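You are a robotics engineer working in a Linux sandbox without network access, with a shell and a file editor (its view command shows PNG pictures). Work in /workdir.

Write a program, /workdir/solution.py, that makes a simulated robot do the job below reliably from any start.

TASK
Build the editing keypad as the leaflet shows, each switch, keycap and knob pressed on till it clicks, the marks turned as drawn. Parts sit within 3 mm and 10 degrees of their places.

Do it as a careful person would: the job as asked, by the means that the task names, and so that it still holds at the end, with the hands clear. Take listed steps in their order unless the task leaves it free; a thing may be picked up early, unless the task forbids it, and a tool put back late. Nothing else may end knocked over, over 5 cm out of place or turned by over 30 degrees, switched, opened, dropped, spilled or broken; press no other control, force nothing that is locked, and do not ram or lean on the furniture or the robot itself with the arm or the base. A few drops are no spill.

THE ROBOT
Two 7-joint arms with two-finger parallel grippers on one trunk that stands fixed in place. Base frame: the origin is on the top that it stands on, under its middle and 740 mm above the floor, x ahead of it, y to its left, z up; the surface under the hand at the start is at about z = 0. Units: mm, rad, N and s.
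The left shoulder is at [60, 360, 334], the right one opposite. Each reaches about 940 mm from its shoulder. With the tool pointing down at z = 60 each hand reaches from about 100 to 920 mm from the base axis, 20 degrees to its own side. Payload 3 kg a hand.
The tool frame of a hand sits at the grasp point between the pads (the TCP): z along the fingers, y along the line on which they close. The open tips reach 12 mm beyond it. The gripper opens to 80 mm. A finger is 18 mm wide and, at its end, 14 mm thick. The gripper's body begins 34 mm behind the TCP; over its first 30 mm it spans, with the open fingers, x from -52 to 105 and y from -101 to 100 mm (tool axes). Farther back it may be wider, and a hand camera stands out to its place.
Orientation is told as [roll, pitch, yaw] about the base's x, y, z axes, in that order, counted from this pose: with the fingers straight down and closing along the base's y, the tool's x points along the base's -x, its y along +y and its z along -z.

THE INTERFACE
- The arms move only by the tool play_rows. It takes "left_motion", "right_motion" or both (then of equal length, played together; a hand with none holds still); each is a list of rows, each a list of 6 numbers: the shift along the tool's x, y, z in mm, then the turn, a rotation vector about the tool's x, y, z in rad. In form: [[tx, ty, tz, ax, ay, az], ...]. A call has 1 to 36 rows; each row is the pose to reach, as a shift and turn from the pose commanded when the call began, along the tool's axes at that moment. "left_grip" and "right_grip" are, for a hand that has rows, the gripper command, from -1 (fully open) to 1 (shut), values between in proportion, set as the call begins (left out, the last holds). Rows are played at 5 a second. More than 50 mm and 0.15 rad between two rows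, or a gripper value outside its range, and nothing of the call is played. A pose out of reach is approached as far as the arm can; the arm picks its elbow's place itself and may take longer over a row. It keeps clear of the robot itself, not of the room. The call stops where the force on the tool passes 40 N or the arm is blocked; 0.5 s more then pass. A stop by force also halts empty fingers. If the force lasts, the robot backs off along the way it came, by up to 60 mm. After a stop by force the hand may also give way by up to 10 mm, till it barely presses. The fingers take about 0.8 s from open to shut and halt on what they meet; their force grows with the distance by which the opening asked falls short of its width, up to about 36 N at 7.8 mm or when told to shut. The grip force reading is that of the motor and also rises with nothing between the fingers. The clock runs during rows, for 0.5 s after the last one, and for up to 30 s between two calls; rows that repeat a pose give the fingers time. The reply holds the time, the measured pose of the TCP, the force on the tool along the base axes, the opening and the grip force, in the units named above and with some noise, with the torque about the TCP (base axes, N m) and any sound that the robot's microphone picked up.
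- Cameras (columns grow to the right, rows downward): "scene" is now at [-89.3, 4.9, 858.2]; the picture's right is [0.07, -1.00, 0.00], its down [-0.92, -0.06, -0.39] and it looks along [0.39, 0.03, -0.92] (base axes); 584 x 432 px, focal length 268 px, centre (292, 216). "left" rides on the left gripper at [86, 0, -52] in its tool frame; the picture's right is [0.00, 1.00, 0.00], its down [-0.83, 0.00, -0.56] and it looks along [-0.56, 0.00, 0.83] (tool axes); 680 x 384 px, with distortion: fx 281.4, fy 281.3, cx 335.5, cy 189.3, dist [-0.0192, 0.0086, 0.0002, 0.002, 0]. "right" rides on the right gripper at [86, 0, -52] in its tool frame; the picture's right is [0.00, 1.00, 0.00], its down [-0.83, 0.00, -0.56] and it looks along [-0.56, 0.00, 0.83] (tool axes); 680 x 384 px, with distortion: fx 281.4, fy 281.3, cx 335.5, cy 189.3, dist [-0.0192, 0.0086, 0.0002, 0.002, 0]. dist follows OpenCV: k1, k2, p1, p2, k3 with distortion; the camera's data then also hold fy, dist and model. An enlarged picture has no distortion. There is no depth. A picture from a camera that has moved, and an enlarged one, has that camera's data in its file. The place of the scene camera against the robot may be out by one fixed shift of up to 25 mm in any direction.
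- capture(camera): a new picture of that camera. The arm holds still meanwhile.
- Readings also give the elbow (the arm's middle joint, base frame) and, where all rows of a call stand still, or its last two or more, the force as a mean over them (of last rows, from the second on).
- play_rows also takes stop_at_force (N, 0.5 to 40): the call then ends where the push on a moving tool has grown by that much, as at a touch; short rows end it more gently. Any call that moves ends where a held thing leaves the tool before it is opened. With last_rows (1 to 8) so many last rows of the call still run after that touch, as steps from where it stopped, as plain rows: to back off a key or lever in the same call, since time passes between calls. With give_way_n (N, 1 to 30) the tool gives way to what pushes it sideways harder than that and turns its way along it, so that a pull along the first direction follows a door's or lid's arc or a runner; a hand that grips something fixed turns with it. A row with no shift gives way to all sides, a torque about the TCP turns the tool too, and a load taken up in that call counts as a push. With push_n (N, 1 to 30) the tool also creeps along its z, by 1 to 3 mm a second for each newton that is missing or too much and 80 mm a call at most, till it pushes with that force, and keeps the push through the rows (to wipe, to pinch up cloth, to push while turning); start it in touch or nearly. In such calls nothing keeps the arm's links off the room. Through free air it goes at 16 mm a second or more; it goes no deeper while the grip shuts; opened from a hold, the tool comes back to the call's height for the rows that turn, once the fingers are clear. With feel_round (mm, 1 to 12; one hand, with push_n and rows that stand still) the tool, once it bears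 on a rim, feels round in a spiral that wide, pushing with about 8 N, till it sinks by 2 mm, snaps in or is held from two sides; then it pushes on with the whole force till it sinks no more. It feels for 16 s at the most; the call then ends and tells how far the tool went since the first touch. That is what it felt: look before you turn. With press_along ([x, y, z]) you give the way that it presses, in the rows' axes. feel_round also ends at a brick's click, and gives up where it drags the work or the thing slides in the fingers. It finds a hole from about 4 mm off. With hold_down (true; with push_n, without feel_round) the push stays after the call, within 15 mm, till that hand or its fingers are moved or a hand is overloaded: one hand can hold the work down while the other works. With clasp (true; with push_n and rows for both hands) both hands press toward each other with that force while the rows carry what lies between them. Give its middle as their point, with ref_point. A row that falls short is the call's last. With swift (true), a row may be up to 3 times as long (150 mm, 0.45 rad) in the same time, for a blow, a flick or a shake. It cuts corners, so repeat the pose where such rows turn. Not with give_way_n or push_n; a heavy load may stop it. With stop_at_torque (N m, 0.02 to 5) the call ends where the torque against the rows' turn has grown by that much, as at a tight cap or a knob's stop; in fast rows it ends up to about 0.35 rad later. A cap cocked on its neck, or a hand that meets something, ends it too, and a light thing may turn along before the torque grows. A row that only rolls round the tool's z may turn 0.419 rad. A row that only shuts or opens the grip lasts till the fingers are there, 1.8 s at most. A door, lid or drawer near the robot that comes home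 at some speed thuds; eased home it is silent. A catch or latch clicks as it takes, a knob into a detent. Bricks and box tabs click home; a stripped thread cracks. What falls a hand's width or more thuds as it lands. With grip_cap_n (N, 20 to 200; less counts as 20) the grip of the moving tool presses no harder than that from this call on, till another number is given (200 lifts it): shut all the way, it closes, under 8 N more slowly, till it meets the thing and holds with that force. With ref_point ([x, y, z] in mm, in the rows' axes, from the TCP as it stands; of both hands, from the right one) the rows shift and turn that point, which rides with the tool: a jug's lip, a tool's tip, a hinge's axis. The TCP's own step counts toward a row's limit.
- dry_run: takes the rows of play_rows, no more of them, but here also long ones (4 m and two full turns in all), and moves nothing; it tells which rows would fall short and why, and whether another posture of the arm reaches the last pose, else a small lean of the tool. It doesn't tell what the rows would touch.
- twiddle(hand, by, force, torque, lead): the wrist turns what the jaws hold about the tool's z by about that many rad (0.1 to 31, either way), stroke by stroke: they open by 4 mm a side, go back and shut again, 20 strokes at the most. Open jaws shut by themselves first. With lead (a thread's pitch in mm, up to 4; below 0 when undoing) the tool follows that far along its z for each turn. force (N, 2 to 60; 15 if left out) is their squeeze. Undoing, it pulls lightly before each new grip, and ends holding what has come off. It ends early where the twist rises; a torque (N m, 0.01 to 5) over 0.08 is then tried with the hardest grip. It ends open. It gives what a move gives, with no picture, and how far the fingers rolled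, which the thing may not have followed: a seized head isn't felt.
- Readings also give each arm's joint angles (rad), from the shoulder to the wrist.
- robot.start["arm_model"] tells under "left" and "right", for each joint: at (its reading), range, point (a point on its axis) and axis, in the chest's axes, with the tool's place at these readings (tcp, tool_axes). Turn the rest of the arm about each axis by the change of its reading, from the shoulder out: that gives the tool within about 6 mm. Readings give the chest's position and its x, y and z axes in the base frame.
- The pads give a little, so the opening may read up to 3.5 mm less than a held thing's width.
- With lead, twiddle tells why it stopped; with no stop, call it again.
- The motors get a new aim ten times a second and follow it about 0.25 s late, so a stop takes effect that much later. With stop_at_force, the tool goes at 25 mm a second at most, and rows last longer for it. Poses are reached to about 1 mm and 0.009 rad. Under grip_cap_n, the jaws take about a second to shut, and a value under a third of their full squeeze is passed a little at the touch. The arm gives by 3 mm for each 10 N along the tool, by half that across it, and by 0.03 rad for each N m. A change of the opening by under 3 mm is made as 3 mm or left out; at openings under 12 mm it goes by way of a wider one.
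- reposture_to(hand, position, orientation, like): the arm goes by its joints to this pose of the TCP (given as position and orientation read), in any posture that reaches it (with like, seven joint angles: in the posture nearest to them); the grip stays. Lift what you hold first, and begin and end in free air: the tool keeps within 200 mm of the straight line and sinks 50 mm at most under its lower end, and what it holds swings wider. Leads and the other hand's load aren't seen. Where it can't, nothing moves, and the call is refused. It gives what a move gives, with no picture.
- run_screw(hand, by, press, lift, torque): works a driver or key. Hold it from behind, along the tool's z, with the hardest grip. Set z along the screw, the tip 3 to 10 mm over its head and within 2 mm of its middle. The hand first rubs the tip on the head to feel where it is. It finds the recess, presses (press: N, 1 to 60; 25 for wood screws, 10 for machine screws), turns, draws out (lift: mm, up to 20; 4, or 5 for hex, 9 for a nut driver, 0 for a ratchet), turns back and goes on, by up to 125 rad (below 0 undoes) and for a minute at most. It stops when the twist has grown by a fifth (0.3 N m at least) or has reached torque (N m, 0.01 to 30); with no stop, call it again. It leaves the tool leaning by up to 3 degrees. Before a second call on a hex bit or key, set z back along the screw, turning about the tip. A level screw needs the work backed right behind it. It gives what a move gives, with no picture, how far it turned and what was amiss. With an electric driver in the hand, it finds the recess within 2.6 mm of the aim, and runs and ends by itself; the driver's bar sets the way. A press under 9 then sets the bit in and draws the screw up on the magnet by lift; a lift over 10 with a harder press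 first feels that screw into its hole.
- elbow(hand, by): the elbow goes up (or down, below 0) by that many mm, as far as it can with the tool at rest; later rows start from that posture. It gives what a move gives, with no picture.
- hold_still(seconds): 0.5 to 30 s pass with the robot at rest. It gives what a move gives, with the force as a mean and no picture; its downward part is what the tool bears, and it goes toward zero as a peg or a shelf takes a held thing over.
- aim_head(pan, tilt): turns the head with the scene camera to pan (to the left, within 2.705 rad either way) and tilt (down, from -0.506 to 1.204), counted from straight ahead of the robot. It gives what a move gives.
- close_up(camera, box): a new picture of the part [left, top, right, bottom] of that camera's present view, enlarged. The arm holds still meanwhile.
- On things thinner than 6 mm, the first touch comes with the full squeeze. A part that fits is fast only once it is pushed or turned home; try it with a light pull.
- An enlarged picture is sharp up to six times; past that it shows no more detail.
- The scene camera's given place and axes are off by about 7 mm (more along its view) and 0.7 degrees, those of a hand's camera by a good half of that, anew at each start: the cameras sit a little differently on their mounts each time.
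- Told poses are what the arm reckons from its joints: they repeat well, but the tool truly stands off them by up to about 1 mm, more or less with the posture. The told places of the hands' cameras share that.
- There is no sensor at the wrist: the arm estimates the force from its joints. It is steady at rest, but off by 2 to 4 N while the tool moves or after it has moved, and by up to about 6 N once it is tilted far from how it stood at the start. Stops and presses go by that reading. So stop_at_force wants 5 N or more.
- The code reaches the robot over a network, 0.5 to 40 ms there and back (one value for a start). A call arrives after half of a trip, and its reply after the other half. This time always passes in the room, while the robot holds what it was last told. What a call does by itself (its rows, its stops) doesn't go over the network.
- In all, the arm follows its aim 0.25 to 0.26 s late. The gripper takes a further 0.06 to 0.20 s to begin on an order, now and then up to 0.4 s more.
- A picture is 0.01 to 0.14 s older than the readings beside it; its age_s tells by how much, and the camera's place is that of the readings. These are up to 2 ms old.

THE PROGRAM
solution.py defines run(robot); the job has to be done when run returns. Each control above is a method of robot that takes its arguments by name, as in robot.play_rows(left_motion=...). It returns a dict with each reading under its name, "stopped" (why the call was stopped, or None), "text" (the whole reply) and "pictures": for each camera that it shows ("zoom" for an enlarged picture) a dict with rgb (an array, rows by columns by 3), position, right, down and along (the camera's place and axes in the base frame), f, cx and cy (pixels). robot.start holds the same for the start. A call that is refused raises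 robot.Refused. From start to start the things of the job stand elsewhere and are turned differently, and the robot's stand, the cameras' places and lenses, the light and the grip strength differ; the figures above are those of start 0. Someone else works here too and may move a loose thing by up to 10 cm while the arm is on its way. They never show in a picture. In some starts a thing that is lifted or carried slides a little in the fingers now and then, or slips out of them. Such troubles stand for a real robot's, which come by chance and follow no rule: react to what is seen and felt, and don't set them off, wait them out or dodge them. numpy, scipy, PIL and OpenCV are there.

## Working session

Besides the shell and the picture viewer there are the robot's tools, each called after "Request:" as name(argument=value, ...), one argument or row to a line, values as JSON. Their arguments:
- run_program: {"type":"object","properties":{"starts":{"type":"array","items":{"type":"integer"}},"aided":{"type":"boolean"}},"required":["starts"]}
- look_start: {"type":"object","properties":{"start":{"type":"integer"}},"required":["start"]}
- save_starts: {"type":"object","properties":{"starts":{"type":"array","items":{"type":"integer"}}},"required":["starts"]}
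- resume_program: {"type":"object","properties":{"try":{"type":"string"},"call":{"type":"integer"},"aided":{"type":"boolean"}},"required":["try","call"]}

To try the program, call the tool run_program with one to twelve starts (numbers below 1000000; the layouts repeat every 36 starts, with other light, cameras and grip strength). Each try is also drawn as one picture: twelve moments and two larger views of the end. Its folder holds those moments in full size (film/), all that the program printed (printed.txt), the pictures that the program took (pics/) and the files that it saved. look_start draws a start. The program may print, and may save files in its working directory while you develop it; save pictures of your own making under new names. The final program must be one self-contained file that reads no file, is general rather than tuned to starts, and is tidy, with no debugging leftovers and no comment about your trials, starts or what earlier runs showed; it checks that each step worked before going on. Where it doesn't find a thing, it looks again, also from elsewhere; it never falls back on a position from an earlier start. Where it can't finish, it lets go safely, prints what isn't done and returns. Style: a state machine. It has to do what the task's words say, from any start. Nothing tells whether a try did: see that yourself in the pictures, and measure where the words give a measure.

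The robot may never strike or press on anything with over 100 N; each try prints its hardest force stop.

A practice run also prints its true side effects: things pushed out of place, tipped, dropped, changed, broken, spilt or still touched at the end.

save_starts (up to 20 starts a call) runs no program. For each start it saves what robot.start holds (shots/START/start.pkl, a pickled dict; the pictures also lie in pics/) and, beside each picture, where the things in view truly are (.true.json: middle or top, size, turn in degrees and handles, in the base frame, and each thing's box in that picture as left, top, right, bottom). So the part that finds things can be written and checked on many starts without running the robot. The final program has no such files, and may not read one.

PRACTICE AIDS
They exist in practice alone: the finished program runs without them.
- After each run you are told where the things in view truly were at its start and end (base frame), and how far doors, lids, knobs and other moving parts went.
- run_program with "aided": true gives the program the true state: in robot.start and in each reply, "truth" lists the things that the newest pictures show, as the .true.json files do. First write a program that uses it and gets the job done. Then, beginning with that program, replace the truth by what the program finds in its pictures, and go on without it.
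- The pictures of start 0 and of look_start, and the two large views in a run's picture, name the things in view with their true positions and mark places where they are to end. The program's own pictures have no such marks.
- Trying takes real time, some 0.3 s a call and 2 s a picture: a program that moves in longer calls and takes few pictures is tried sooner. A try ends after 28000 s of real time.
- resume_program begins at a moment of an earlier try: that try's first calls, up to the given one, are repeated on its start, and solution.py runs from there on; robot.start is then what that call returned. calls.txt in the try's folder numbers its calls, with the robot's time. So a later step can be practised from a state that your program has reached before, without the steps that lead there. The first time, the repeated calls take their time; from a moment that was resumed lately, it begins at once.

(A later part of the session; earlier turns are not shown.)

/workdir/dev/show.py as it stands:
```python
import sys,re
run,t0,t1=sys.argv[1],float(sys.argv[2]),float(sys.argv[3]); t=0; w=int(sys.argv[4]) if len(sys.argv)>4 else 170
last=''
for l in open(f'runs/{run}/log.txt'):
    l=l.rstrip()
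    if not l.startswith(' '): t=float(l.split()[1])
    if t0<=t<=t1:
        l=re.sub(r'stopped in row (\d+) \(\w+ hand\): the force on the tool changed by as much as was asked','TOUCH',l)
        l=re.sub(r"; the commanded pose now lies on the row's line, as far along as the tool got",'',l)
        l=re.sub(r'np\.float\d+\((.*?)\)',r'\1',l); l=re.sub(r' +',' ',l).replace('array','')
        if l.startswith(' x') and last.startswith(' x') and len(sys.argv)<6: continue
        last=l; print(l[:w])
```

```bash
cd /workdir; cat src/70_plans.py src/75_crew.py
```

```text
# ---------------------------------------------------------------- plans

PLAY = 7.5  # how much wider than a part the fingers open for it
PITCHES = (-0.5, 0.85)  # beyond these the camera or the back of the hand meets the table
# Ways to lean the hand: its pitch; how far the fingers lap over the part's middle; and how far the hand stays
# to one side, as a share of what the open fingers allow, so that one of them sweeps the part in.
LEANS = [(0, 9, 0), (0, 5, 0), (0, 13, 0), (-0.3, 6, 0), (0.35, 6, 0), (0.6, 5, 0)]
LEANS += itertools.product((-0.5, 0.85, 0.95), (8, 5, 2.5), (0,))
LEANS += itertools.product((-0.5, 0.85, 0.95), (10, 7), (0.5, -0.5, 1, -1))
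SKEWS = (0, 0.2, -0.2, 0.4, -0.4, 0.6, -0.6)


class Grip:
    """A way to take something: the tool's stance, the thing's width between the fingers, and how far it lies
    from their middle. They open to `gape` to take it, and to `opening` to let it go."""

    def __init__(self, at, width, aside=0.0, awkwardness=0.0):
        self.at, self.width, self.aside, self.awkwardness = at, width, aside, awkwardness
        self.opening, self.gape = width + PLAY, width + PLAY + 2 * abs(aside)

    def holding(self, pose):
        """Where a thing that lies at this pose will be in the tool's axes once the fingers have shut."""
        return (pose_of(self.at).inverse() @ pose).moved((0, -self.aside, 0))


def finger_edge(pitch, height):
    """How far the fingers of a leaning hand reach ahead of the tool's origin, this high over their lowest corner."""
    sine, cosine = np.sin(abs(pitch)), np.cos(pitch)
    return TIPS * sine - 9 * cosine + min(height / max(sine, 0.01), 18) * cosine


def grips(points, yaws, tips, skews=(0,), leans=LEANS, awkward=0.0):
    """Grips on the body that the points span, with the tool at about one of these yaws and the finger tips
    at one of these heights."""
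    found, middle = [], (points.min(0) + points.max(0)) / 2
    for yaw, skew in itertools.product(yaws, skews):
        ahead, across = turn((0, 0, yaw + skew))[:2, :2].T
        width = np.ptp(points[:, :2] @ across)
        for (pitch, lap, side), z in itertools.product(leans, tips):
            aside, height = side * (80 - PLAY - width) / 2, z + TIPS * np.cos(pitch) + 9 * abs(np.sin(pitch))
            short = (finger_edge(pitch, max(middle[2] - z, 2)) - lap) * (-1 if pitch < 0 else 1)
            awkwardness = abs(pitch) + 2 * abs(skew) + 0.01 * (lap - 9) ** 2 + 0.7 * abs(side) + 0.15 * (z - tips[0])
            at = stance((*middle[:2] + short * ahead - aside * across, height), yaw + skew, pitch)
            found.append(Grip(at, width, aside, awkward + awkwardness))
    return found


def part_grips(part, plain=False):
    """Grips that close on two opposite sides of a part, however it lies; if `plain`, only upright, square ones."""
    kind, axes = part.kind, part.pose.R.T
    if kind.period:
        sides = [axis for axis in axes if abs(axis[2]) < 0.72]
    else:
        sides = disc(1)[:12] if abs(axes[2, 2]) > 0.9 else [np.cross(axes[2], UP), axes[2]]
    yaws = [np.arctan2(side[1], side[0]) + flip for side in sides for flip in (QUARTER, -QUARTER)]
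    if plain:
        return grips(part.pose(kind.points), yaws, [kind.tips], leans=LEANS[:1])
    points = part.pose(kind.points)
    tips = np.arange(part.bottom + (0.8 if part.standing else 1.2), points[:, 2].max() - 6, 2.5)
    return grips(points, yaws, tips[:3] if part.standing else tips, SKEWS if len(sides) < 3 else (0,))


class Job:
    """One carry: the arm takes the part with this grip to the stance `goal`, over a slot or on a free spot.
    A grip of no width only pushes the part. Without a part, the arm slides the case by its shafts.
    Of the jobs of two arms, the one of less `cost` is preferred."""

    def __init__(self, part, grip, goal, slot=None, cost=0.0):
        self.part, self.grip, self.goal, self.slot, self.cost = part, grip, goal, slot, cost
        self.held = part and grip.holding(part.pose)
        self.way, self.tries = None, 0
        self.case_seen = False  # whether the case has just been measured from elsewhere than over the slot

    def follow(self, part):
        """Moves the grip to where a standing part has been seen to be."""
        shift, yaw = part.pose.p - self.part.pose.p, part.pose.yaw - self.part.pose.yaw
        yaw = wrap(yaw, part.kind.period) if part.kind.period and self.slot else 0
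        self.grip.at = self.grip.at + np.r_[shift[:2], 0, yaw, 0]
        self.part = part


class Planner:
    """Finds ways and jobs for one arm that keep clear of the bench and that the arm can reach."""

    def __init__(self, arm, bench):
        self.arm, self.bench = arm, bench
        self.setbacks = []  # the stances in which something went wrong

    def mistrust(self, at):
        return sum(np.linalg.norm((at - bad)[:2]) < 12 and abs(wrap(at[3] - bad[3])) + abs(at[4] - bad[4]) < 0.25
                   for bad in self.setbacks)

    def trouble_with(self, grip):
        return grip.awkwardness + 2 * self.mistrust(grip.at) + max(0, self.arm.strain(hover(grip.at))) / 30

    def reaches(self, at, strain=55.0):
        """Whether a stance lies within the span of the arm and the turn of its wrist, with at most this strain,
        and keeps the forearm well over the bench."""
        wrist = self.arm.wrist(at)
        return (np.linalg.norm(wrist) < 700 - 70 * abs(at[4]) and wrist[2] + SHOULDER_Z > 105
                and abs(self.arm.twist(at)) < 2.75 and self.arm.strain(hover(at)) < strain and self.mistrust(at) < 2)

    def fits(self, at, opening, spare=None, strain=55.0):
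        return self.reaches(at, strain) and self.bench.room(at, opening, spare) > 0

    def lookouts(self, stances, case):
        """Those of the stances that the open hand fits in and that show the case; first the ones that show
        the most of its sockets and don't strain the arm."""
        def shown(at):
            return self.arm.would_see(case(at_height(SOCKETS, PLATE_Z)), at).sum()

        return sorted((at for at in stances if shown(at) > 3 and self.fits(at, 80)),
                      key=lambda at: max(0, self.arm.strain(at)) - 5 * shown(at))

    def way(self, goal, before=()):
        """Waypoints to above `goal`, from where the arm is or from the end of the path `before`; or None."""
        arm, over = self.arm, hover(goal)
        start = before[-1] if before else arm.at
        hub = np.r_[arm.ready[:2], max(start[2], over[2])]
        swing = np.linspace(*[(arm.bearing(at), arm.wound(at)[3]) for at in (start, over)], 5)
        paths = [[over], [np.r_[hub, start[3:]], np.r_[hub, goal[3:]], over],
                 [arm.porch(bearing, yaw, 150) for bearing, yaw in swing] + [over]]
        if max(abs(start[4]), abs(goal[4])) > 0.25:  # a hand that turns while it leans may flip its wrist over
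            paths.insert(0, [stance(0.8 * one[:3] + 0.2 * other[:3], one[3])
                             for one, other in ((start, over), (over, start))] + [over])
        paths += [[arm.swung(backed(at, 15), angle) for angle, _ in swing] + [over] for at in (start, over) if at[4]]
        traces = [[start] + arm.trace(path, 30, 0.2, start) for path in paths]
        least = min(0, self.bench.room(start, 40) - 1)
        for path, trace in sorted(zip(paths, traces), key=lambda pair: max(0, *map(arm.strain, pair[1])) // 15):
            if all(self.bench.room(at, 40) > least for at in trace):
                trouble = arm.trouble([*before, *path, goal])
                if trouble: log("      x", arm.side, goal, len(path), str(trouble)[:150])  #DBG
                if not trouble:
                    return path
        return None

    def viewpoints(self, point, height):
        """Stances at this height from which the hand's camera sees a point well, each from another side."""
        arm, choices, sides = self.arm, [], []
        offsets = at_height(grid((-150, -150), (150, 150), 25), height - point[2])
        for turned, pitch in itertools.product((0, -1.9, 1.5, -1, 0.8, -2.8), (0.15, 0.6, -0.2)):
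            yaw = arm.bearing(point) + arm.sign * turned
            camera = tool_pose(point, yaw, pitch) @ arm.mount
            x, y, z = camera.inverse()(point - offsets).T
            for offset in offsets[(np.abs(x) < 0.7 * z) & (y > -0.4 * z) & (y < 0.15 * z)]:
                at, side = stance(point + offset, yaw, pitch), camera.p + offset - point
                cost = np.linalg.norm(offset[:2]) / 60 + 0.1 * abs(turned) + 2 * abs(pitch - 0.15)
                choices.append((cost + max(0, arm.strain(at)) / 20, at, side / np.linalg.norm(side)))
        for _, at, side in sorted(choices, key=lambda choice: choice[0]):
            if all(side @ other < 0.82 for other in sides) and self.fits(at, 80):
                sides.append(side)
                yield at

    def over_slot(self, slot, case, margin=0.0):
        """The stances in which the fingers can bring a part into a slot: they close across the rows."""
        position = case((*slot.home.p[:2], slot.rim + slot.kind.tips + TIPS))
        stances = [stance(position, case.yaw + yaw) for yaw in (0, np.pi)]
        return [at for at in stances if self.reaches(at, -margin) and self.bench.hand_room(at, 30) > margin]

    def takes(self, part, spare):
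        """The upright, square grips with which the hand gets at a standing part."""
        return (grip for grip in part_grips(part, plain=True) if self.fits(grip.at, grip.gape, spare, 15))

    def placings(self, part, slots, spare):
        """Jobs that take a standing part straight to one of these slots."""
        case, period = self.bench.case, part.kind.period
        for grip, slot in itertools.product(self.takes(part, spare), slots):
            for goal in self.over_slot(slot, case) if slot.kind is part.kind else ():
                if not period or abs(wrap(part.pose.yaw + goal[3] - grip.at[3] - case.yaw, period)) < 0.1:
                    yield Job(part, grip, goal, slot)

    def fitting(self, parts, slots):
        """The placings of all these parts, the handiest first."""
        def effort(job):
            arm, take, goal = self.arm, job.grip.at, job.goal
            turns = np.abs(np.diff([arm.wound(at)[3] for at in (arm.at, take, goal)])).sum()
            return (slots.index(job.slot) + turns + 0.3 * abs(arm.twist(goal)) + np.linalg.norm((take - goal)[:2]) / 200
                    + 5 * (self.mistrust(take) + self.mistrust(goal)))

        return sorted((job for part in parts for job in self.placings(part, slots, part)), key=effort)

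    def landings(self, part, held, opening, pitch, spots, drawback):
        """Stances of this pitch that set a held part on one of the spots, the best first.
        `drawback` tells how bad it is to leave the part at a pose."""
        found = []
        for rank, spot in enumerate(spots):
            for yaw in self.bench.case.yaw + np.arange(4) * QUARTER:
                tool = tool_pose((0, 0, 0), yaw, pitch)
                lowest = min((tool @ held)(part.kind.points)[:, 2].min(), tool(hand_points(opening))[:, 2].min() - 0.5)
                at = stance((*spot - (tool @ held)(part.kind.middle)[:2], -lowest), yaw, pitch)
                if self.fits(at, opening + 4, part, 0):
                    found.append((abs(self.arm.twist(at)) + 0.7 * rank + drawback(pose_of(at) @ held), at))
            if sum(cost < 0.7 * rank + 2 for cost, _ in found) > 3:
                break
        return [at for cost, at in sorted(found, key=lambda entry: entry[0]) if cost < np.inf]

    def shifting(self, part, spots, drawback):
        """Jobs that bring a part to one of these spots, and as far toward upright as the hand can roll it."""
        choices, across = [], max(0, -self.arm.sign * part.middle[1] - 150) / 200
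        for grip in part_grips(part):
            axis = pose_of(grip.at).R.T @ part.pose.R[:, 2]
            pitch = np.clip(np.arctan2(axis[0], -axis[2]), *PITCHES) if abs(axis[1]) < 0.8 else grip.at[4]
            tilt = np.arccos(np.clip(tool_pose((0, 0, 0), 0, pitch).R[2] @ axis, -1, 1))
            choices.append((self.trouble_with(grip) + 3 * tilt, grip, pitch))
        choices.sort(key=lambda choice: choice[0])
        possible = ((cost, grip, pitch) for cost, grip, pitch in choices if self.fits(grip.at, grip.gape, part))
        for cost, grip, pitch in itertools.islice(possible, 60):
            for goal in self.landings(part, grip.holding(part.pose), grip.opening, pitch, spots, drawback)[:2]:
                yield Job(part, grip, goal, cost=cost + across)

    def nudging(self, part):
        """Jobs that push a part off its perch with the shut fingers, low down and toward where it has room."""
        points, choices = part.pose(part.kind.points), []
        heights = np.arange(part.bottom + 2, points[:, 2].max() - 2.5, 2)
        for z, octant, quarter in itertools.product(heights, range(8), range(4)):
            yaw = self.bench.case.yaw + octant * QUARTER / 2
            push = turn((0, 0, yaw + quarter * QUARTER))[:, 0]
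            behind = ((part.middle - points) @ push).max() + (17 if quarter % 2 else 11.5)
            start, end = (at_level(stance(part.middle + (run - behind) * push, yaw), z + TIPS) for run in (0, 24))
            freedom = min(1.5, self.bench.clearance(points + 14 * push + 2 * UP, part))
            choices.append((0.4 * z - freedom + 3 * self.mistrust(start), start, end))
        for cost, start, end in sorted(choices, key=lambda choice: choice[0]):
            if self.fits(start, 0) and all(self.fits(at, 0, part) for at in np.linspace(start, end, 4)[1:]):
                yield Job(part, Grip(start, 0), end, cost=cost)

    def sliding(self, target):
        """Jobs that slide the case to this pose by both its shafts, or else by one."""
        case, leans = self.bench.case, [lean for lean in LEANS if not lean[2]]
        ends = [case(at_height(disc(3, 8) + spot, SHAFT_Z - 4)) for spot in SHAFTS]
        choices = grips(np.vstack(ends), (case.yaw, case.yaw + np.pi), [PLATE_Z + 5], leans=leans)
        for end in ends:
            choices += grips(end, np.arange(12) * np.pi / 6, [PLATE_Z + 5], leans=leans, awkward=1.5)
        for grip in sorted(choices, key=self.trouble_with):
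            grip.opening = grip.gape = grip.gape + 5
            goal = stance_of(target @ case.inverse() @ pose_of(grip.at))
            if self.fits(grip.at, grip.gape) and self.reaches(goal) and self.bench.hand_room(goal, grip.gape) > 0:
                yield Job(None, grip, goal, cost=self.trouble_with(grip))

    def first_possible(self, jobs):
        """The first of the jobs for which the arm has a way to the thing and on to the goal."""
        ways = {}
        for job in itertools.islice(jobs, 400):
            at = job.grip.at.tobytes()
            if self.mistrust(job.goal) < 2 and len(ways) < 60:
                job.way = ways[at] = ways[at] if at in ways else self.way(job.grip.at)
                if job.way and self.way(job.goal, job.way + [job.grip.at, job.way[-1]]):
                    return job
                if job.way:
                    self.setbacks.append(job.goal)
        return None


# ---------------------------------------------------------------- looking round

HAND_LEEWAY = np.array([4, 4, 7, 0.01, 0.01, 0.01, 10, 10, 1.0, 0.002, 0.002, 0.05])
SCENE_LEEWAY = np.array([20, 20, 20, 0.012, 0.012, 0.012, 0.01, 0.01, 0.01, 1e-5, 1e-5, 1e-5])
# The height, the yaw from the shoulder's bearing, and the pitch of the tool for each picture of a calibration.
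CALIBRATION_STANCES = ((160, 0, 0), (100, 1.5, 0), (90, 0, 0.5), (110, 0, -0.35), (150, -1.5, 0), (90, -2.9, 0))
HIDDEN_ZONE = np.array([220.0, 400.0, 0.0])  # the left shoulder stands between this and the scene camera


class Crew:
    """The two arms, of which one works while the other is parked, and the looks that they take at the bench."""

    def __init__(self, robot):
        self.robot = robot
        self.arms = [Arm(robot, "left"), Arm(robot, "right")]
        self.bench = Bench([arm.shoulder for arm in self.arms])
        self.planners = {arm: Planner(arm, self.bench) for arm in self.arms}
        self.arm, self.scene_fix = None, np.zeros(6)

    @property
    def planner(self):
        return self.planners[self.arm]

    def arms_for(self, point):
        """The working arm first, and alone while it holds something; else the one at the handier distance."""
        arms = [self.arm] if self.arm and self.arm.holding else self.arms
        return sorted(arms, key=lambda arm: (arm is not self.arm, abs(np.linalg.norm(arm.shoulder - point[:2]) - 430)))

    def go(self, goal, **options):
        """Brings the working arm over a stance; tells whether it got there."""
        way = self.planner.way(goal)
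        return bool(way) and self.arm.move(*way, rest=1, **options)

    def go_ready(self):
        """Brings the working arm to the middle of the table, with its elbow up."""
        arm = self.arm
        arm.rise()
        havens = arm.ready, np.r_[arm.ready[:3], arm.at[3:]], arm.porch(arm.bearing(arm.at), arm.at[3], arm.ready[2])
        if not any(self.go(at) for at in havens):
            arm.move(at_level(arm.at, arm.ready[2]))
        arm.reposture(arm.ready)

    def use(self, arm):
        """Parks the working arm and brings in this one, or none; tells whether there is one fit for work."""
        if self.arm and (arm is not self.arm or arm.slouches):
            self.go_ready()
        if arm is not self.arm:
            if self.arm:
                self.arm.reposture(self.arm.park)
            self.arm = arm
            if arm:
                arm.reposture(arm.ready)
        return bool(arm) and (arm.calibrated or self.calibrate_hand() or self.calibrate_hand(35, -0.3))

    def scene(self, box=None):
        if box is None:
            return View(self.robot.capture(camera="scene")["pictures"]["scene"], self.scene_fix)
        return View(self.robot.close_up(camera="scene", box=box)["pictures"]["zoom"], self.scene_fix)

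    def views_of(self, point, height, margin, count):
        """Up to `count` pictures of `margin` mm round a point, from different sides and this high over it."""
        for arm in self.arms_for(point):
            for at in self.planners[arm].viewpoints(point, point[2] + height):
                if not (count and self.use(arm)):
                    break
                if self.go(at, opening=None if arm.holding else 80):
                    count -= 1
                    yield arm.look([point], margin)

    def measure_case(self, view, height=1.0, tilt=0.002):
        """Finds the case in a picture, where it was or else, if it shows whole, anywhere near.
        Returns the pose at which it shows."""
        shape, case = case_shape(self.bench.slots), self.bench.case
        found = fit_case(view, shape, [case], height, tilt)
        if not found:
            guesses = [guess for guess in guess_case(view, case.p, (110, 110)) if shows_sockets(view, guess)]
            found = fit_case(view, shape, guesses, height, tilt)
        if found:
            log("    case", found.p, float(np.degrees(found.yaw)), found.p - case.p)  #DBG
            self.bench.case = Pose.flat(*found.p, found.yaw)
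        return found

    def look_at_case(self):
        return any(self.measure_case(view) for view in self.views_of(self.bench.case.p, 170, 300, 4))

    def views_of_case(self, higher, turned):
        """Pictures of the case from the working hand in the calibration stances, changed by this height and yaw."""
        arm, case = self.arm, self.bench.case
        offsets = np.vstack([(0, 0), disc(45, 8), disc(90, 12), disc(135, 12)])
        for z, yaw, pitch in CALIBRATION_STANCES:
            yaw = arm.bearing(case.p) + arm.sign * (yaw + turned)
            stances = [stance((*case.p[:2] + offset, z + higher), yaw, pitch) for offset in offsets]
            if arm.slouches:
                self.go_ready()
            if any(self.go(at, opening=80) for at in self.planner.lookouts(stances, case)[:5]):
                yield arm.look()

    def calibrate_hand(self, higher=0.0, turned=0.0):
        """Learns from pictures of the case how the working hand's camera sits. What one pass over them has learnt
        helps the next to find the case in more of them."""
        arm, bench, views = self.arm, self.bench, list(self.views_of_case(higher, turned))
        for scatter in (45, 20, 6):
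            sightings = [(view, self.measure_case(view, 8.0, 0.01)) for view in views]
            sightings = [(view, seen) for view, seen in sightings if seen]
            poses = [seen for _, seen in sightings]
            case = min(poses, key=lambda pose: sum(apart(pose, other) for other in poses), default=bench.case)
            sightings = [(view, seen) for view, seen in sightings if apart(case, seen) < scatter]
            level = Pose.flat(*case.p[:2], 0, case.yaw)
            fixed = sightings and calibrate(sightings, case_shape(bench.slots), level, HAND_LEEWAY)
            fix, case = fixed or (arm.fix, level)
            log("    fix", arm.side, len(sightings), fix[:3], np.degrees(fix[3:]), case.p, float(np.degrees(case.yaw)), float(np.degrees(case.tilt)), bool(fixed))  #DBG
            bench.case = Pose.flat(*case.p, case.yaw)
            for view in views:
                view.camera = view.told.nudged(fix)
        if len(sightings) > 2:
            arm.fix = fix
        arm.calibrated = arm.fix.any()
        return arm.calibrated

    def calibrate_hands(self):
        """Gives each hand's camera its first calibration, which works best while there is little on the case."""
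        for arm in self.arms_for(self.bench.case.p):
            if not arm.fix.any():
                self.use(arm)

    def scan_table(self):
        """Goes over the table piece by piece with the scene camera, taking in the standing parts.
        Returns the places where others may lie."""
        self.use(None)
        bench, whole, size = self.bench, self.scene(), np.array([104, 77])
        self.measure_case(self.scene(zoom_box(whole, bench.case(at_height(CASE_RIM, PLATE_Z)), 60)))
        corners = whole.project(at_height(rectangle(-30, 600, -460, 600), 0))
        low, high = np.maximum(corners.min(0), 0), np.minimum(corners.max(0), whole.size)
        views = [self.scene([int(value) for value in (*corner, *corner + size)])
                 for corner in grid(low, high - size, size - 12)]
        for view in views:
            bench.note(view, *footprint(view))
        log("    parts", [(part.kind.name[:5], *map(int, part.pose.p[:2])) for part in bench.parts], [kind.name for kind in bench.missing()])  #DBG
        return [suspect for view in views for suspect in bench.suspects(view, *footprint(view), 4.0)]

    def scan_round(self, point, height, half, count):
        """Like scan_table, round one point and with the hands' cameras."""
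        suspects = []
        for view in self.views_of(point, height, half, count):
            self.bench.note(view, point, (half, half))
            if not self.bench.missing():
                return []
            suspects += self.bench.suspects(view, point, (half, half))
        return suspects

    def scans(self, lost_at, sure):
        """The suspects of one scan after another, the most promising scans first."""
        self.look_at_case()
        yield [(1.0, lost_at)] * sure
        yield self.scan_round(lost_at, 135, 140, 1)
        yield self.scan_round(self.bench.case((0, 0, PLATE_Z)), 100, 120, 3)
        yield self.scan_table()
        spots = at_height(grid((40, -380), (480, 520), 150), 0)
        for spot in [HIDDEN_ZONE] + sorted(spots, key=lambda spot: np.linalg.norm(spot - lost_at)):
            yield self.scan_round(spot, 135, 120, 1)

    def examine(self, point, poorest):
        """Looks closely at a suspect place and takes in what lies there; tells whether that was a missing part."""
        bench, lack, views, odd = self.bench, len(self.bench.missing()), [], []
        near = np.vstack([point, bench.vacant(point + grid((-21, -21, -15), (21, 21, 21), 3))])
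        for view in self.views_of(point, 85, 38, 3):
            bench.note(view, point, (25, 25))
            if len(bench.missing()) < lack:
                return True
            odd.append(bench.oddness(view, point, 50, 1.5).at(near))
            log("      odd", odd[-1].max())  #DBG
            view.screens += bench.solids()
            views.append(view)
        if len(views) < 2:
            return False
        parts = bench.candidates(views, near[np.sum(odd, 0).argmax()])
        if point[2] > PLATE_Z:  # what lies squarely on a slot hardly looks odd: its outline is like that of the slot
            parts += bench.candidates(views, point)
        for best in sorted((part for part in parts if 0.4 < part.score < 0.85), key=lambda part: part.score)[-1:]:
            parts += bench.candidates(views, best.middle)
        log("      examined", point, point, [(part.kind.name, part.middle, round(part.bottom, 1), round(np.degrees(np.arccos(part.pose.R[2, 2]))), round(part.score, 2)) for part in parts])  #DBG
        parts = [part for part in parts if part.score > poorest and bench.supports(part)]
        if parts:
            bench.add([max(parts, key=lambda part: part.score)])
        return bool(parts)

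    def hunt(self, lost_at, sure, faintest, poorest):
        """Looks for the missing parts till one turns up; tells whether one did. It starts at `lost_at`,
        and with a close look if it is `sure` of that place."""
        lack, examined = len(self.bench.missing()), []
        for suspects in self.scans(lost_at, sure):
            if len(self.bench.missing()) < lack:
                return True
            suspects = sorted(suspects, key=lambda suspect: -suspect[0])
            log("    suspects", [(round(s, 2), *map(int, p)) for s, p in suspects[:6]])  #DBG
            for strength, point in suspects[:5]:
                if strength > faintest and all(np.linalg.norm(point - other) > 18 for other in examined):
                    examined.append(point)
                    if self.examine(point, poorest):
                        return True
        return False
```

```bash
cd /workdir; cat src/45_fallen.py; python dev/show.py 042_start305 500 620 200 all
```

```text
# ---------------------------------------------------------------- finding fallen parts

def edge_field(image, faint):
    """For each pixel, how clear an edge it lies on, and that times the cosine and sine of twice the edge's angle.
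    Edges with the slope `faint` count half."""
    logs = cv2.GaussianBlur(np.log(image + 20), (0, 0), 0.8)
    dx, dy = (cv2.Sobel(logs, -1, *way, scale=0.125) for way in ((1, 0), (0, 1)))
    field = np.stack([dx * dx + dy * dy, dx * dx - dy * dy, 2 * dx * dy], -1).sum(2)
    return field / (field[..., :1] + faint ** 2)


class Oddness:
    """Where a view shows edges of all directions close together that none of the known (solid, pose) pairs,
    grown by `slack` mm, accounts for."""

    DENSITY = 1.2

    def __init__(self, view, centre, half, known, slack):
        self.view, self.centre = view, centre
        image, seen = view.flatten(Pose(centre), half, self.DENSITY)
        self.middle = (np.array(seen.shape) - 1) / 2
        y, x = (np.indices(seen.shape).reshape(2, -1) - self.middle[:, None]) / self.DENSITY
        covered = view.hidden(view.along_rays(centre + np.c_[x, y, 0 * x], 0), known + view.screens, slack)
        field = edge_field(image, 0.12) * (seen & ~covered.reshape(seen.shape))[..., None]
        field = cv2.GaussianBlur(field, (0, 0), 7 * self.DENSITY, borderType=cv2.BORDER_CONSTANT)
        self.map = field[..., 0] - np.hypot(field[..., 1], field[..., 2])

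    def at(self, points):
        offsets = (self.view.along_rays(points, self.centre[2]) - self.centre)[:, 1::-1]
        return ndimage.map_coordinates(self.map, (offsets * self.DENSITY + self.middle).T, order=1)


def attitudes(turned):
    """Rotations that cover, to about 10 degrees, all the ways in which a part can lie."""
    heights = np.linspace(1, -1, 160)
    spins = [0] if turned else np.arange(6) * QUARTER / 6
    return [Rotation.from_euler("ZYZ", (2.4 * k, np.arccos(z), spin)).as_matrix()
            for k, z in enumerate(heights) for spin in spins]


class Silhouettes:
    """Scores, in one view, the outlines of a shape at many small shifts from a point."""

    DENSITY, SPAN, HALF = 1.5, 18, 42

    def __init__(self, view, point, shifts):
        ray = point - view.camera.p
        self.distance = np.linalg.norm(ray)
        across = np.cross(view.camera.R[:, 1], ray)
        across /= np.linalg.norm(across)
        self.plane = Pose(point, np.c_[across, np.cross(ray, across) / self.distance, ray / self.distance])
        image, seen = view.flatten(self.plane, self.HALF / self.DENSITY, self.DENSITY)
        field = edge_field(image, 0.045)[..., 1:] * seen[..., None]
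        self.windows = np.lib.stride_tricks.sliding_window_view(field, (2 * self.SPAN + 1,) * 2, (0, 1))
        self.moves = np.clip(np.round(self.project(shifts)).astype(int) + self.SPAN, 0, 2 * self.SPAN)

    def project(self, offsets):
        local = offsets @ self.plane.R
        return self.DENSITY * local[:, :2] / (1 + local[:, 2:] / self.distance)

    def scores(self, clouds):
        """For each shift, how well the outlines of these clouds of points (counted from the point) lie on edges."""
        total, length = 0.0, 0.0
        for cloud in clouds:
            hull = cv2.convexHull(self.project(cloud).astype(np.float32))[:, 0] @ (1, 1j)
            hull = np.r_[hull, hull[0]]
            run = np.r_[0, np.cumsum(np.abs(np.diff(hull)))]
            outline = np.interp(np.linspace(0, run[-1], int(run[-1] / 3) + 2), run, hull)
            sides, middles = np.diff(outline), (outline[1:] + outline[:-1]) / 2
            doubled = -sides ** 2 / np.abs(sides)
            columns, rows = np.round([middles.real, middles.imag]).astype(int) + self.HALF - self.SPAN
            total += np.tensordot(np.c_[doubled.real, doubled.imag].astype(np.float32), self.windows[rows, columns])
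            length += run[-1]
        return total[self.moves[:, 1], self.moves[:, 0]] / length


def find_fallen(views, point, middles, kind):
    """The part of this kind, however it lies, that best fits several close views of a point.
    Its middle is at one of `middles`."""
    shape, shifts = kind.blank, middles - point
    judges, guesses = [Silhouettes(view, point, shifts) for view in views], []
    for axes in attitudes(shape.turned):
        clouds = [(solid.points - kind.middle) @ axes.T for solid in shape.solids]
        scores = sum(judge.scores(clouds) for judge in judges)
        guesses.append((scores.max(), Pose(point + shifts[scores.argmax()] - axes @ kind.middle, axes)))
    parts = []
    for _, guess in sorted(guesses, key=lambda guess: -guess[0])[:16]:
        pose, edges = fit(views, shape, guess, np.array([3, 3, 3, 0.3, 0.3, 0.3]), (1.8, 1.2, 0.8, 0.5))
        parts.append(Part(kind, pose, np.mean([edge.support(pose) for edge in edges] or [0])))
    return oriented(max(parts, key=lambda part: part.score), views)
aim 502.70
 held [ 0.46 0.48 -0.29] [0.04 0.03 0.17] 1.00 1.00 [ 0.81 0.48 15.71]
 case [227.75 113.7 0.17] -85.80 [ 0.85 0.2 -0.12]
 creep [-0.25 -0.26 0.13] [-0.11 -0.11 0.12]
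press 505.90
 . right 507.40 TOUCH None [201.4 159.3 39. ] [-0.4 0.1 2.3] 14.30
 touch 0.87 False 2.60
 circle 0.97 False [-1.3 -2.9 9.7] [-0.41 -0.19]
 circle 1.07 False [-2.6 -4.4 10.6] [-0.91 -0.59]
 circle 3.37 False [ 1.7 -2.4 2. ] [ 0.99 -0.59]
push_home 520.00
 . right 525.60 TOUCH snap [203.2 159.3 47. ] [-0.3 -1.2 3.7] 0.00
 home -0.52 True [-0.3 -1.2 3.7]
check 527.50
 after [0.09 1.9 0. ] -0.09 0.83
choose 527.50
 JOB left switch [513.49 401.98 13.3 -1.54 0. ] -> None [390. 150. 13.3 -1.5 0. ] 1
approach 540.30
 seen [ 3.38 -1.38 0. ] 0.96
take 546.80
 creep [ 1.03 -0.51 -0.1 ] [-0.29 0.11 -0.01]
 gripped -0.10 13.90
carry 552.30
set_down 559.20
 creep [ 1. -0.1 0.3] [-0.11 -0.23 -0.03]
 set down [390.91 150.22 8.05] []
choose 566.50
search 566.50
 case [229.67 112.58 0.44] -86.74 [ 1.92 -1.13 0.27]
 suspects [(1.0, 390, 150, 8)]
 odd 0.013549614
 odd 0.124075994
 x left [390.91 150.22 93.05 -2.47 0.15] 1 row 5, 6 (row 5: joint 7 at its end (1 is at the shoulder); short by 0.0 mm and 1.309 rad; another posture of the arm reaches the last pose)
 x left [390.91 150.22 93.05 -2.47 0.15] 3 row 7, 8, 9, 10 (row 7: joint 7 at its end (1 is at the shoulder); short by 0.0 mm and 1.71 rad; another posture of the arm reaches the last pose)
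 x left [390.91 150.22 93.05 -2.47 0.15] 6 row 9, 10, 11 (row 9: the arm would meet the robot's body; short by 0.0 mm and 1.379 rad; another posture of the arm reaches the last pose)
 x left [390.91 150.22 93.05 -2.47 0.15] 6 row 10, 11 (row 10: joint 7 at its end (1 is at the shoulder); short by 1.0 mm and 1.309 rad; another posture of the arm reaches the last pose)
 x left [390.91 150.22 93.05 -2.47 0.15] 6 row 5, 6, 7, 8, 9, 10, 11 (row 5: joint 7 at its end (1 is at the shoulder); short by 1.0 mm and 1.344 rad; another posture of the arm reaches the las
 x left [390.91 100.22 93.05 -3.37 0.15] 1 row 6, 7, 8 (row 6: joint 7 at its end (1 is at the shoulder); short by 1.0 mm and 1.117 rad; another posture of the arm reaches the last pose)
 x left [390.91 100.22 93.05 -3.37 0.15] 3 row 8, 9, 10, 11 (row 8: joint 7 at its end (1 is at the shoulder); short by 0.0 mm and 1.431 rad; another posture of the arm reaches the last pose)
 x left [390.91 100.22 93.05 -3.37 0.15] 6 row 7, 8, 9, 10, 11 (row 7: joint 7 at its end (1 is at the shoulder); short by 1.0 mm and 1.606 rad; another posture of the arm reaches the last pose
 x left [390.91 100.22 93.05 -3.37 0.15] 6 row 10, 11, 12 (row 10: joint 7 at its end (1 is at the shoulder); short by 1.0 mm and 1.222 rad; another posture of the arm reaches the last pose)
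 x left [390.91 100.22 93.05 -3.37 0.15] 6 row 5, 6, 7, 8, 9, 10, 11, 12 (row 5: joint 7 at its end (1 is at the shoulder); short by 1.0 mm and 1.239 rad; another posture of the arm reaches the
 odd 0.0026843906
 examined [390.91 150.22 8.05] [390.91 150.22 8.05] [('switch', ([392.45, 178.92, 11.3 ]), 3.4, 154, 0.18)]
 suspects [(0.3, 442, 22, 8), (0.09, 294, 30, 8), (0.06, 486, 74, 8), (0.05, 426, 214, 8), (0.04, 466, 10, 8), (0.04, 430, 122, 8)]
 odd 0.0350894
 odd 0.17936638
 x left [442.91 22.22 93. -2.62 0.15] 1 row 5, 6 (row 5: the arm would meet the robot's body; short by 0.0 mm and 1.414 rad; another posture of the arm reaches the last pose)
 x left [442.91 22.22 93. -2.62 0.15] 3 row 6, 7, 8 (row 6: joint 7 at its end (1 is at the shoulder); short by 0.0 mm and 1.553 rad; another posture of the arm reaches the last pose)
 x left [442.91 22.22 93. -2.62 0.15] 6 row 10, 11, 12, 13 (row 10: joint 7 at its end (1 is at the shoulder); short by 0.0 mm and 1.379 rad; another posture of the arm reaches the last pose
 x left [442.91 22.22 93. -2.62 0.15] 6 row 10, 11 (row 10: joint 7 at its end (1 is at the shoulder); short by 1.0 mm and 1.414 rad; another posture of the arm reaches the last pose)
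 x left [442.91 22.22 93. -2.62 0.15] 6 row 5, 6, 7, 8, 9, 10, 11 (row 5: the arm would meet the robot's body; short by 0.0 mm and 1.431 rad; another posture of the arm reaches the last pose
 x left [442.91 -27.78 93. -3.52 0.15] 1 row 6, 7, 8 (row 6: joint 7 at its end (1 is at the shoulder); short by 1.0 mm and 1.222 rad; another posture of the arm reaches the last pose)
 x left [442.91 -27.78 93. -3.52 0.15] 3 row 7, 8, 9, 10 (row 7: the arm would meet the robot's body; short by 0.0 mm and 1.274 rad; another posture of the arm reaches the last pose)
 x left [442.91 -27.78 93. -3.52 0.15] 6 row 8, 9, 10, 11, 12, 13 (row 8: joint 7 at its end (1 is at the shoulder); short by 2.0 mm and 1.571 rad; another posture of the arm reaches the last
 x left [442.91 -27.78 93. -3.52 0.15] 6 row 11, 12, 13 (row 11: joint 7 at its end (1 is at the shoulder); short by 1.0 mm and 1.222 rad; another posture of the arm reaches the last pose)
 x left [442.91 -27.78 93. -3.52 0.15] 6 row 6, 7, 8, 9, 10, 11, 12, 13 (row 6: joint 7 at its end (1 is at the shoulder); short by 1.0 mm and 1.222 rad; another posture of the arm reaches th
 odd 0.04548963
 examined [442.91 22.22 8. ] [442.91 22.22 8. ] [('switch', ([433.03, 52.92, 15.83]), 6.2, 90, 0.4)]
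 x left [229.67 87.58 124.44 -2.87 0.15] 1 row 5, 6 (row 5: joint 7 at its end (1 is at the shoulder); short by 1.0 mm and 1.396 rad; another posture of the arm reaches the last pose)
 x left [229.67 87.58 124.44 -2.87 0.15] 3 row 6, 7, 8 (row 6: joint 7 at its end (1 is at the shoulder); short by 0.0 mm and 1.361 rad; another posture of the arm reaches the last pose)
 x left [229.67 87.58 124.44 -2.87 0.15] 6 row 9, 10, 11 (row 9: joint 7 at its end (1 is at the shoulder); short by 0.0 mm and 1.414 rad; another posture of the arm reaches the last pose)
 x left [229.67 87.58 124.44 -2.87 0.15] 6 row 10, 11 (row 10: joint 7 at its end (1 is at the shoulder); short by 1.0 mm and 1.414 rad; another posture of the arm reaches the last pose)
 x left [229.67 87.58 124.44 -2.87 0.15] 6 row 5, 6, 7, 8, 9, 10, 11 (row 5: joint 7 at its end (1 is at the shoulder); short by 1.0 mm and 1.431 rad; another posture of the arm reaches the las
 x left [204.67 62.58 124.44 -3.77 -0.2 ] 1 row 6, 7, 8 (row 6: joint 7 at its end (1 is at the shoulder); short by 1.0 mm and 1.204 rad; another posture of the arm reaches the last pose)
 x left [204.67 62.58 124.44 -3.77 -0.2 ] 3 row 7, 8, 9, 10 (row 7: the arm would meet the robot's body; short by 0.0 mm and 1.152 rad; another posture of the arm reaches the last pose)
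 x left [204.67 62.58 124.44 -3.77 -0.2 ] 6 row 7, 8, 9, 10, 11 (row 7: joint 7 at its end (1 is at the shoulder); short by 2.0 mm and 1.641 rad; another posture of the arm reaches the last pose
 x left [204.67 62.58 124.44 -3.77 -0.2 ] 6 row 11, 12, 13 (row 11: joint 7 at its end (1 is at the shoulder); short by 1.0 mm and 1.204 rad; another posture of the arm reaches the last pose)
 x left [204.67 62.58 124.44 -3.77 -0.2 ] 6 row 6, 7, 8, 9, 10, 11, 12, 13 (row 6: joint 7 at its end (1 is at the shoulder); short by 1.0 mm and 1.187 rad; another posture of the arm reaches th
 suspects [(0.34, 225, -7, 8), (0.32, 217, 20, 34), (0.29, 349, 72, 8), (0.28, 133, -7, 8), (0.13, 313, 228, 8), (0.13, 313, 232, 8)]
 odd 0.064318925
 odd 0.04301434
 x left [225.67 -7.42 93. -3.05 0.15] 1 row 5, 6 (row 5: joint 7 at its end (1 is at the shoulder); short by 0.0 mm and 1.326 rad; another posture of the arm reaches the last pose)
 x left [225.67 -7.42 93. -3.05 0.15] 3 row 6, 7, 8 (row 6: the arm would meet the robot's body; short by 0.0 mm and 1.134 rad; another posture of the arm reaches the last pose)
 x left [225.67 -7.42 93. -3.05 0.15] 6 row 9, 10, 11 (row 9: joint 2, 7 at its end (1 is at the shoulder); short by 1.0 mm and 1.361 rad; another posture of the arm reaches the last pose)
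 x left [225.67 -7.42 93. -3.05 0.15] 6 row 10, 11 (row 10: joint 7 at its end (1 is at the shoulder); short by 1.0 mm and 1.326 rad; another posture of the arm reaches the last pose)
 x left [225.67 -7.42 93. -3.05 0.15] 6 row 5, 6, 7, 8, 9, 10, 11 (row 5: joint 7 at its end (1 is at the shoulder); short by 1.0 mm and 1.361 rad; another posture of the arm reaches the las
 x left [200.67 -57.42 93. -3.95 0.15] 1 row 6, 7, 8 (row 6: the arm would meet the robot's body; short by 2.0 mm and 1.169 rad; another posture of the arm reaches the last pose)
 x left [200.67 -57.42 93. -3.95 0.15] 3 row 7, 8, 9, 10 (row 7: the arm would meet the robot's body; short by 0.0 mm and 0.855 rad; another posture of the arm reaches the last pose)
 x left [200.67 -57.42 93. -3.95 0.15] 6 row 7, 8, 9, 10, 11 (row 7: joint 7 at its end (1 is at the shoulder); short by 1.0 mm and 1.588 rad; another posture of the arm reaches the last pose
 x left [200.67 -57.42 93. -3.95 0.15] 6 row 10, 11, 12 (row 10: joint 7 at its end (1 is at the shoulder); short by 2.0 mm and 1.274 rad; another posture of the arm reaches the last pose)
 x left [200.67 -57.42 93. -3.95 0.15] 6 row 5, 6, 7, 8, 9, 10, 11, 12 (row 5: joint 7 at its end (1 is at the shoulder); short by 1.0 mm and 1.257 rad; another posture of the arm reaches the
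 odd 0.040077597
 examined [225.67 -7.42 8. ] [225.67 -7.42 8. ] [('switch', ([209.83, 11.84, 4.56]), -4.7, 112, 0.34)]
 odd 0.08506828
 odd 0.036045983
 x left [217.67 20.58 119. -3.04 0.15] 1 row 5, 6 (row 5: joint 7 at its end (1 is at the shoulder); short by 1.0 mm and 1.344 rad; another posture of the arm reaches the last pose)
 x left [217.67 20.58 119. -3.04 0.15] 3 row 6, 7, 8 (row 6: the arm would meet the robot's body; short by 0.0 mm and 1.169 rad; another posture of the arm reaches the last pose)
 x left [217.67 20.58 119. -3.04 0.15] 6 row 9, 10, 11 (row 9: joint 7 at its end (1 is at the shoulder); short by 1.0 mm and 1.344 rad; another posture of the arm reaches the last pose)
 x left [217.67 20.58 119. -3.04 0.15] 6 row 10, 11 (row 10: joint 7 at its end (1 is at the shoulder); short by 1.0 mm and 1.344 rad; another posture of the arm reaches the last pose)
 x left [217.67 20.58 119. -3.04 0.15] 6 row 5, 6, 7, 8, 9, 10, 11 (row 5: joint 7 at its end (1 is at the shoulder); short by 1.0 mm and 1.361 rad; another posture of the arm reaches the las
 x left [192.67 -29.42 119. -3.94 0.15] 1 row 6, 7, 8 (row 6: the arm would meet the robot's body; short by 2.0 mm and 1.169 rad; another posture of the arm reaches the last pose)
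 x left [192.67 -29.42 119. -3.94 0.15] 3 row 7, 8, 9, 10 (row 7: the arm would meet the robot's body; short by 0.0 mm and 0.89 rad; another posture of the arm reaches the last pose)
 x left [192.67 -29.42 119. -3.94 0.15] 6 row 7, 8, 9, 10, 11 (row 7: joint 7 at its end (1 is at the shoulder); short by 1.0 mm and 1.588 rad; another posture of the arm reaches the last pose
 x left [192.67 -29.42 119. -3.94 0.15] 6 row 10, 11, 12 (row 10: the arm would meet the robot's body; short by 2.0 mm and 1.309 rad; another posture of the arm reaches the last pose)
 x left [192.67 -29.42 119. -3.94 0.15] 6 row 5, 6, 7, 8, 9, 10, 11, 12 (row 5: joint 7 at its end (1 is at the shoulder); short by 1.0 mm and 1.274 rad; another posture of the arm reaches the
 odd 0.056731213
 examined [217.67 20.58 34. ] [217.67 20.58 34. ] [('switch', ([213.63, 14.23, 16.06]), 8.0, 91, 0.26), ('switch', ([215.6 , 13.07, 33.56]), 25.4, 95, 0.32)]
 odd 0.032507803
 odd 0.0709694
 x left [349.67 72.58 93. -2.68 0.15] 1 row 5, 6 (row 5: joint 7 at its end (1 is at the shoulder); short by 0.0 mm and 1.309 rad; another posture of the arm reaches the last pose)
 x left [349.67 72.58 93. -2.68 0.15] 3 row 6, 7, 8 (row 6: joint 7 at its end (1 is at the shoulder); short by 0.0 mm and 1.501 rad; another posture of the arm reaches the last pose)
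 x left [349.67 72.58 93. -2.68 0.15] 6 row 9, 10, 11 (row 9: joint 7 at its end (1 is at the shoulder); short by 1.0 mm and 1.344 rad; another posture of the arm reaches the last pose)
 x left [349.67 72.58 93. -2.68 0.15] 6 row 10, 11 (row 10: joint 7 at its end (1 is at the shoulder); short by 1.0 mm and 1.309 rad; another posture of the arm reaches the last pose)
 x left [349.67 72.58 93. -2.68 0.15] 6 row 5, 6, 7, 8, 9, 10, 11 (row 5: joint 7 at its end (1 is at the shoulder); short by 1.0 mm and 1.344 rad; another posture of the arm reaches the las
 x left [349.67 22.58 93. -3.58 0.15] 1 row 6, 7, 8 (row 6: joint 7 at its end (1 is at the shoulder); short by 1.0 mm and 1.117 rad; another posture of the arm reaches the last pose)
 x left [349.67 22.58 93. -3.58 0.15] 3 row 7, 8, 9, 10 (row 7: joint 7 at its end (1 is at the shoulder); short by 0.0 mm and 1.204 rad; another posture of the arm reaches the last pose)
 x left [349.67 22.58 93. -3.58 0.15] 6 row 7, 8, 9, 10, 11 (row 7: joint 7 at its end (1 is at the shoulder); short by 2.0 mm and 1.571 rad; another posture of the arm reaches the last pose
 x left [349.67 22.58 93. -3.58 0.15] 6 row 11, 12, 13 (row 11: joint 7 at its end (1 is at the shoulder); short by 1.0 mm and 1.117 rad; another posture of the arm reaches the last pose)
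 x left [349.67 22.58 93. -3.58 0.15] 6 row 6, 7, 8, 9, 10, 11, 12, 13 (row 6: joint 7 at its end (1 is at the shoulder); short by 1.0 mm and 1.134 rad; another posture of the arm reaches th
 odd 0.06292406
 examined [349.67 72.58 8. ] [349.67 72.58 8. ] [('switch', ([354.92, 102.49, 13. ]), 5.3, 147, 0.17)]
 odd 0.050232157
 odd 0.10470816
 odd 0.119092874
 examined [133.67 -7.42 8. ] [133.67 -7.42 8. ] [('switch', ([104.82, 10.93, 5.48]), -5.1, 54, 0.34)]
 x left [330. 0. 200. 0. 0.] 1 row 5, 6, 7 (row 5: joint 2, 7 at its end (1 is at the shoulder); short by 10.0 mm and 1.449 rad; another posture of the arm reaches the last pose)
 x left [330. 0. 200. 0. 0.] 3 row 7, 8, 9, 10 (row 7: joint 2, 7 at its end (1 is at the shoulder); short by 1.0 mm and 1.518 rad; another posture of the arm reaches the last pose)
 x left [330. 0. 200. 0. 0.] 6 row 10, 11, 12 (row 10: joint 7 at its end (1 is at the shoulder); short by 5.0 mm and 1.484 rad; another posture of the arm reaches the last pose)
 case [229.72 113.52 -0.46] -86.24 [ 0.05 0.95 -0.9 ]
 parts [('blue ', 210, -224), ('knob', 183, 329), ('switc', 8, 219), ('orang', 300, -210), ('yello', 303, -134), ('knob', 348, -145), ('green', 325, -82), ('purpl', 339, 54), ('pink ', 386, -103), ('w
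 suspects [(0.2, 314, 350, 8), (0.2, 316, 346, 8), (0.2, 317, 348, 8), (0.19, 315, 350, 8), (0.16, 158, 411, 8), (0.15, 314, 234, 8)]
 odd 0.19134519
 odd 0.18682943
 odd 0.1898988
 examined [314.6 350.7 8. ] [314.6 350.7 8. ] [('switch', ([320.09, 347.86, 4.68]), -4.3, 104, 0.22)]
 odd 0.0054035527
 odd 0.0037323155
 odd 0.0031540922
 examined [158.9 411.11 8. ] [158.9 411.11 8. ] [('switch', ([128.75, 389.93, 5.5 ]), -3.0, 101, 0.19)]
 . left 753.90 None thud [244.5 400.4 134.2] [ 1.5 -1.8 -0.2] 79.40
 suspects [(0.31, 132, 320, 8), (0.2, 320, 352, 8), (0.09, 196, 340, 8), (0.08, 148, 300, 8), (0.07, 300, 376, 8), (0.06, 336, 376, 8)]
 odd 0.2830527
 odd 0.30153754
 odd 0.27268508
 examined [132. 320. 8.] [132. 320. 8.] [('switch', ([132.36, 309.95, 8.12]), 0.6, 100, 0.87)]
```

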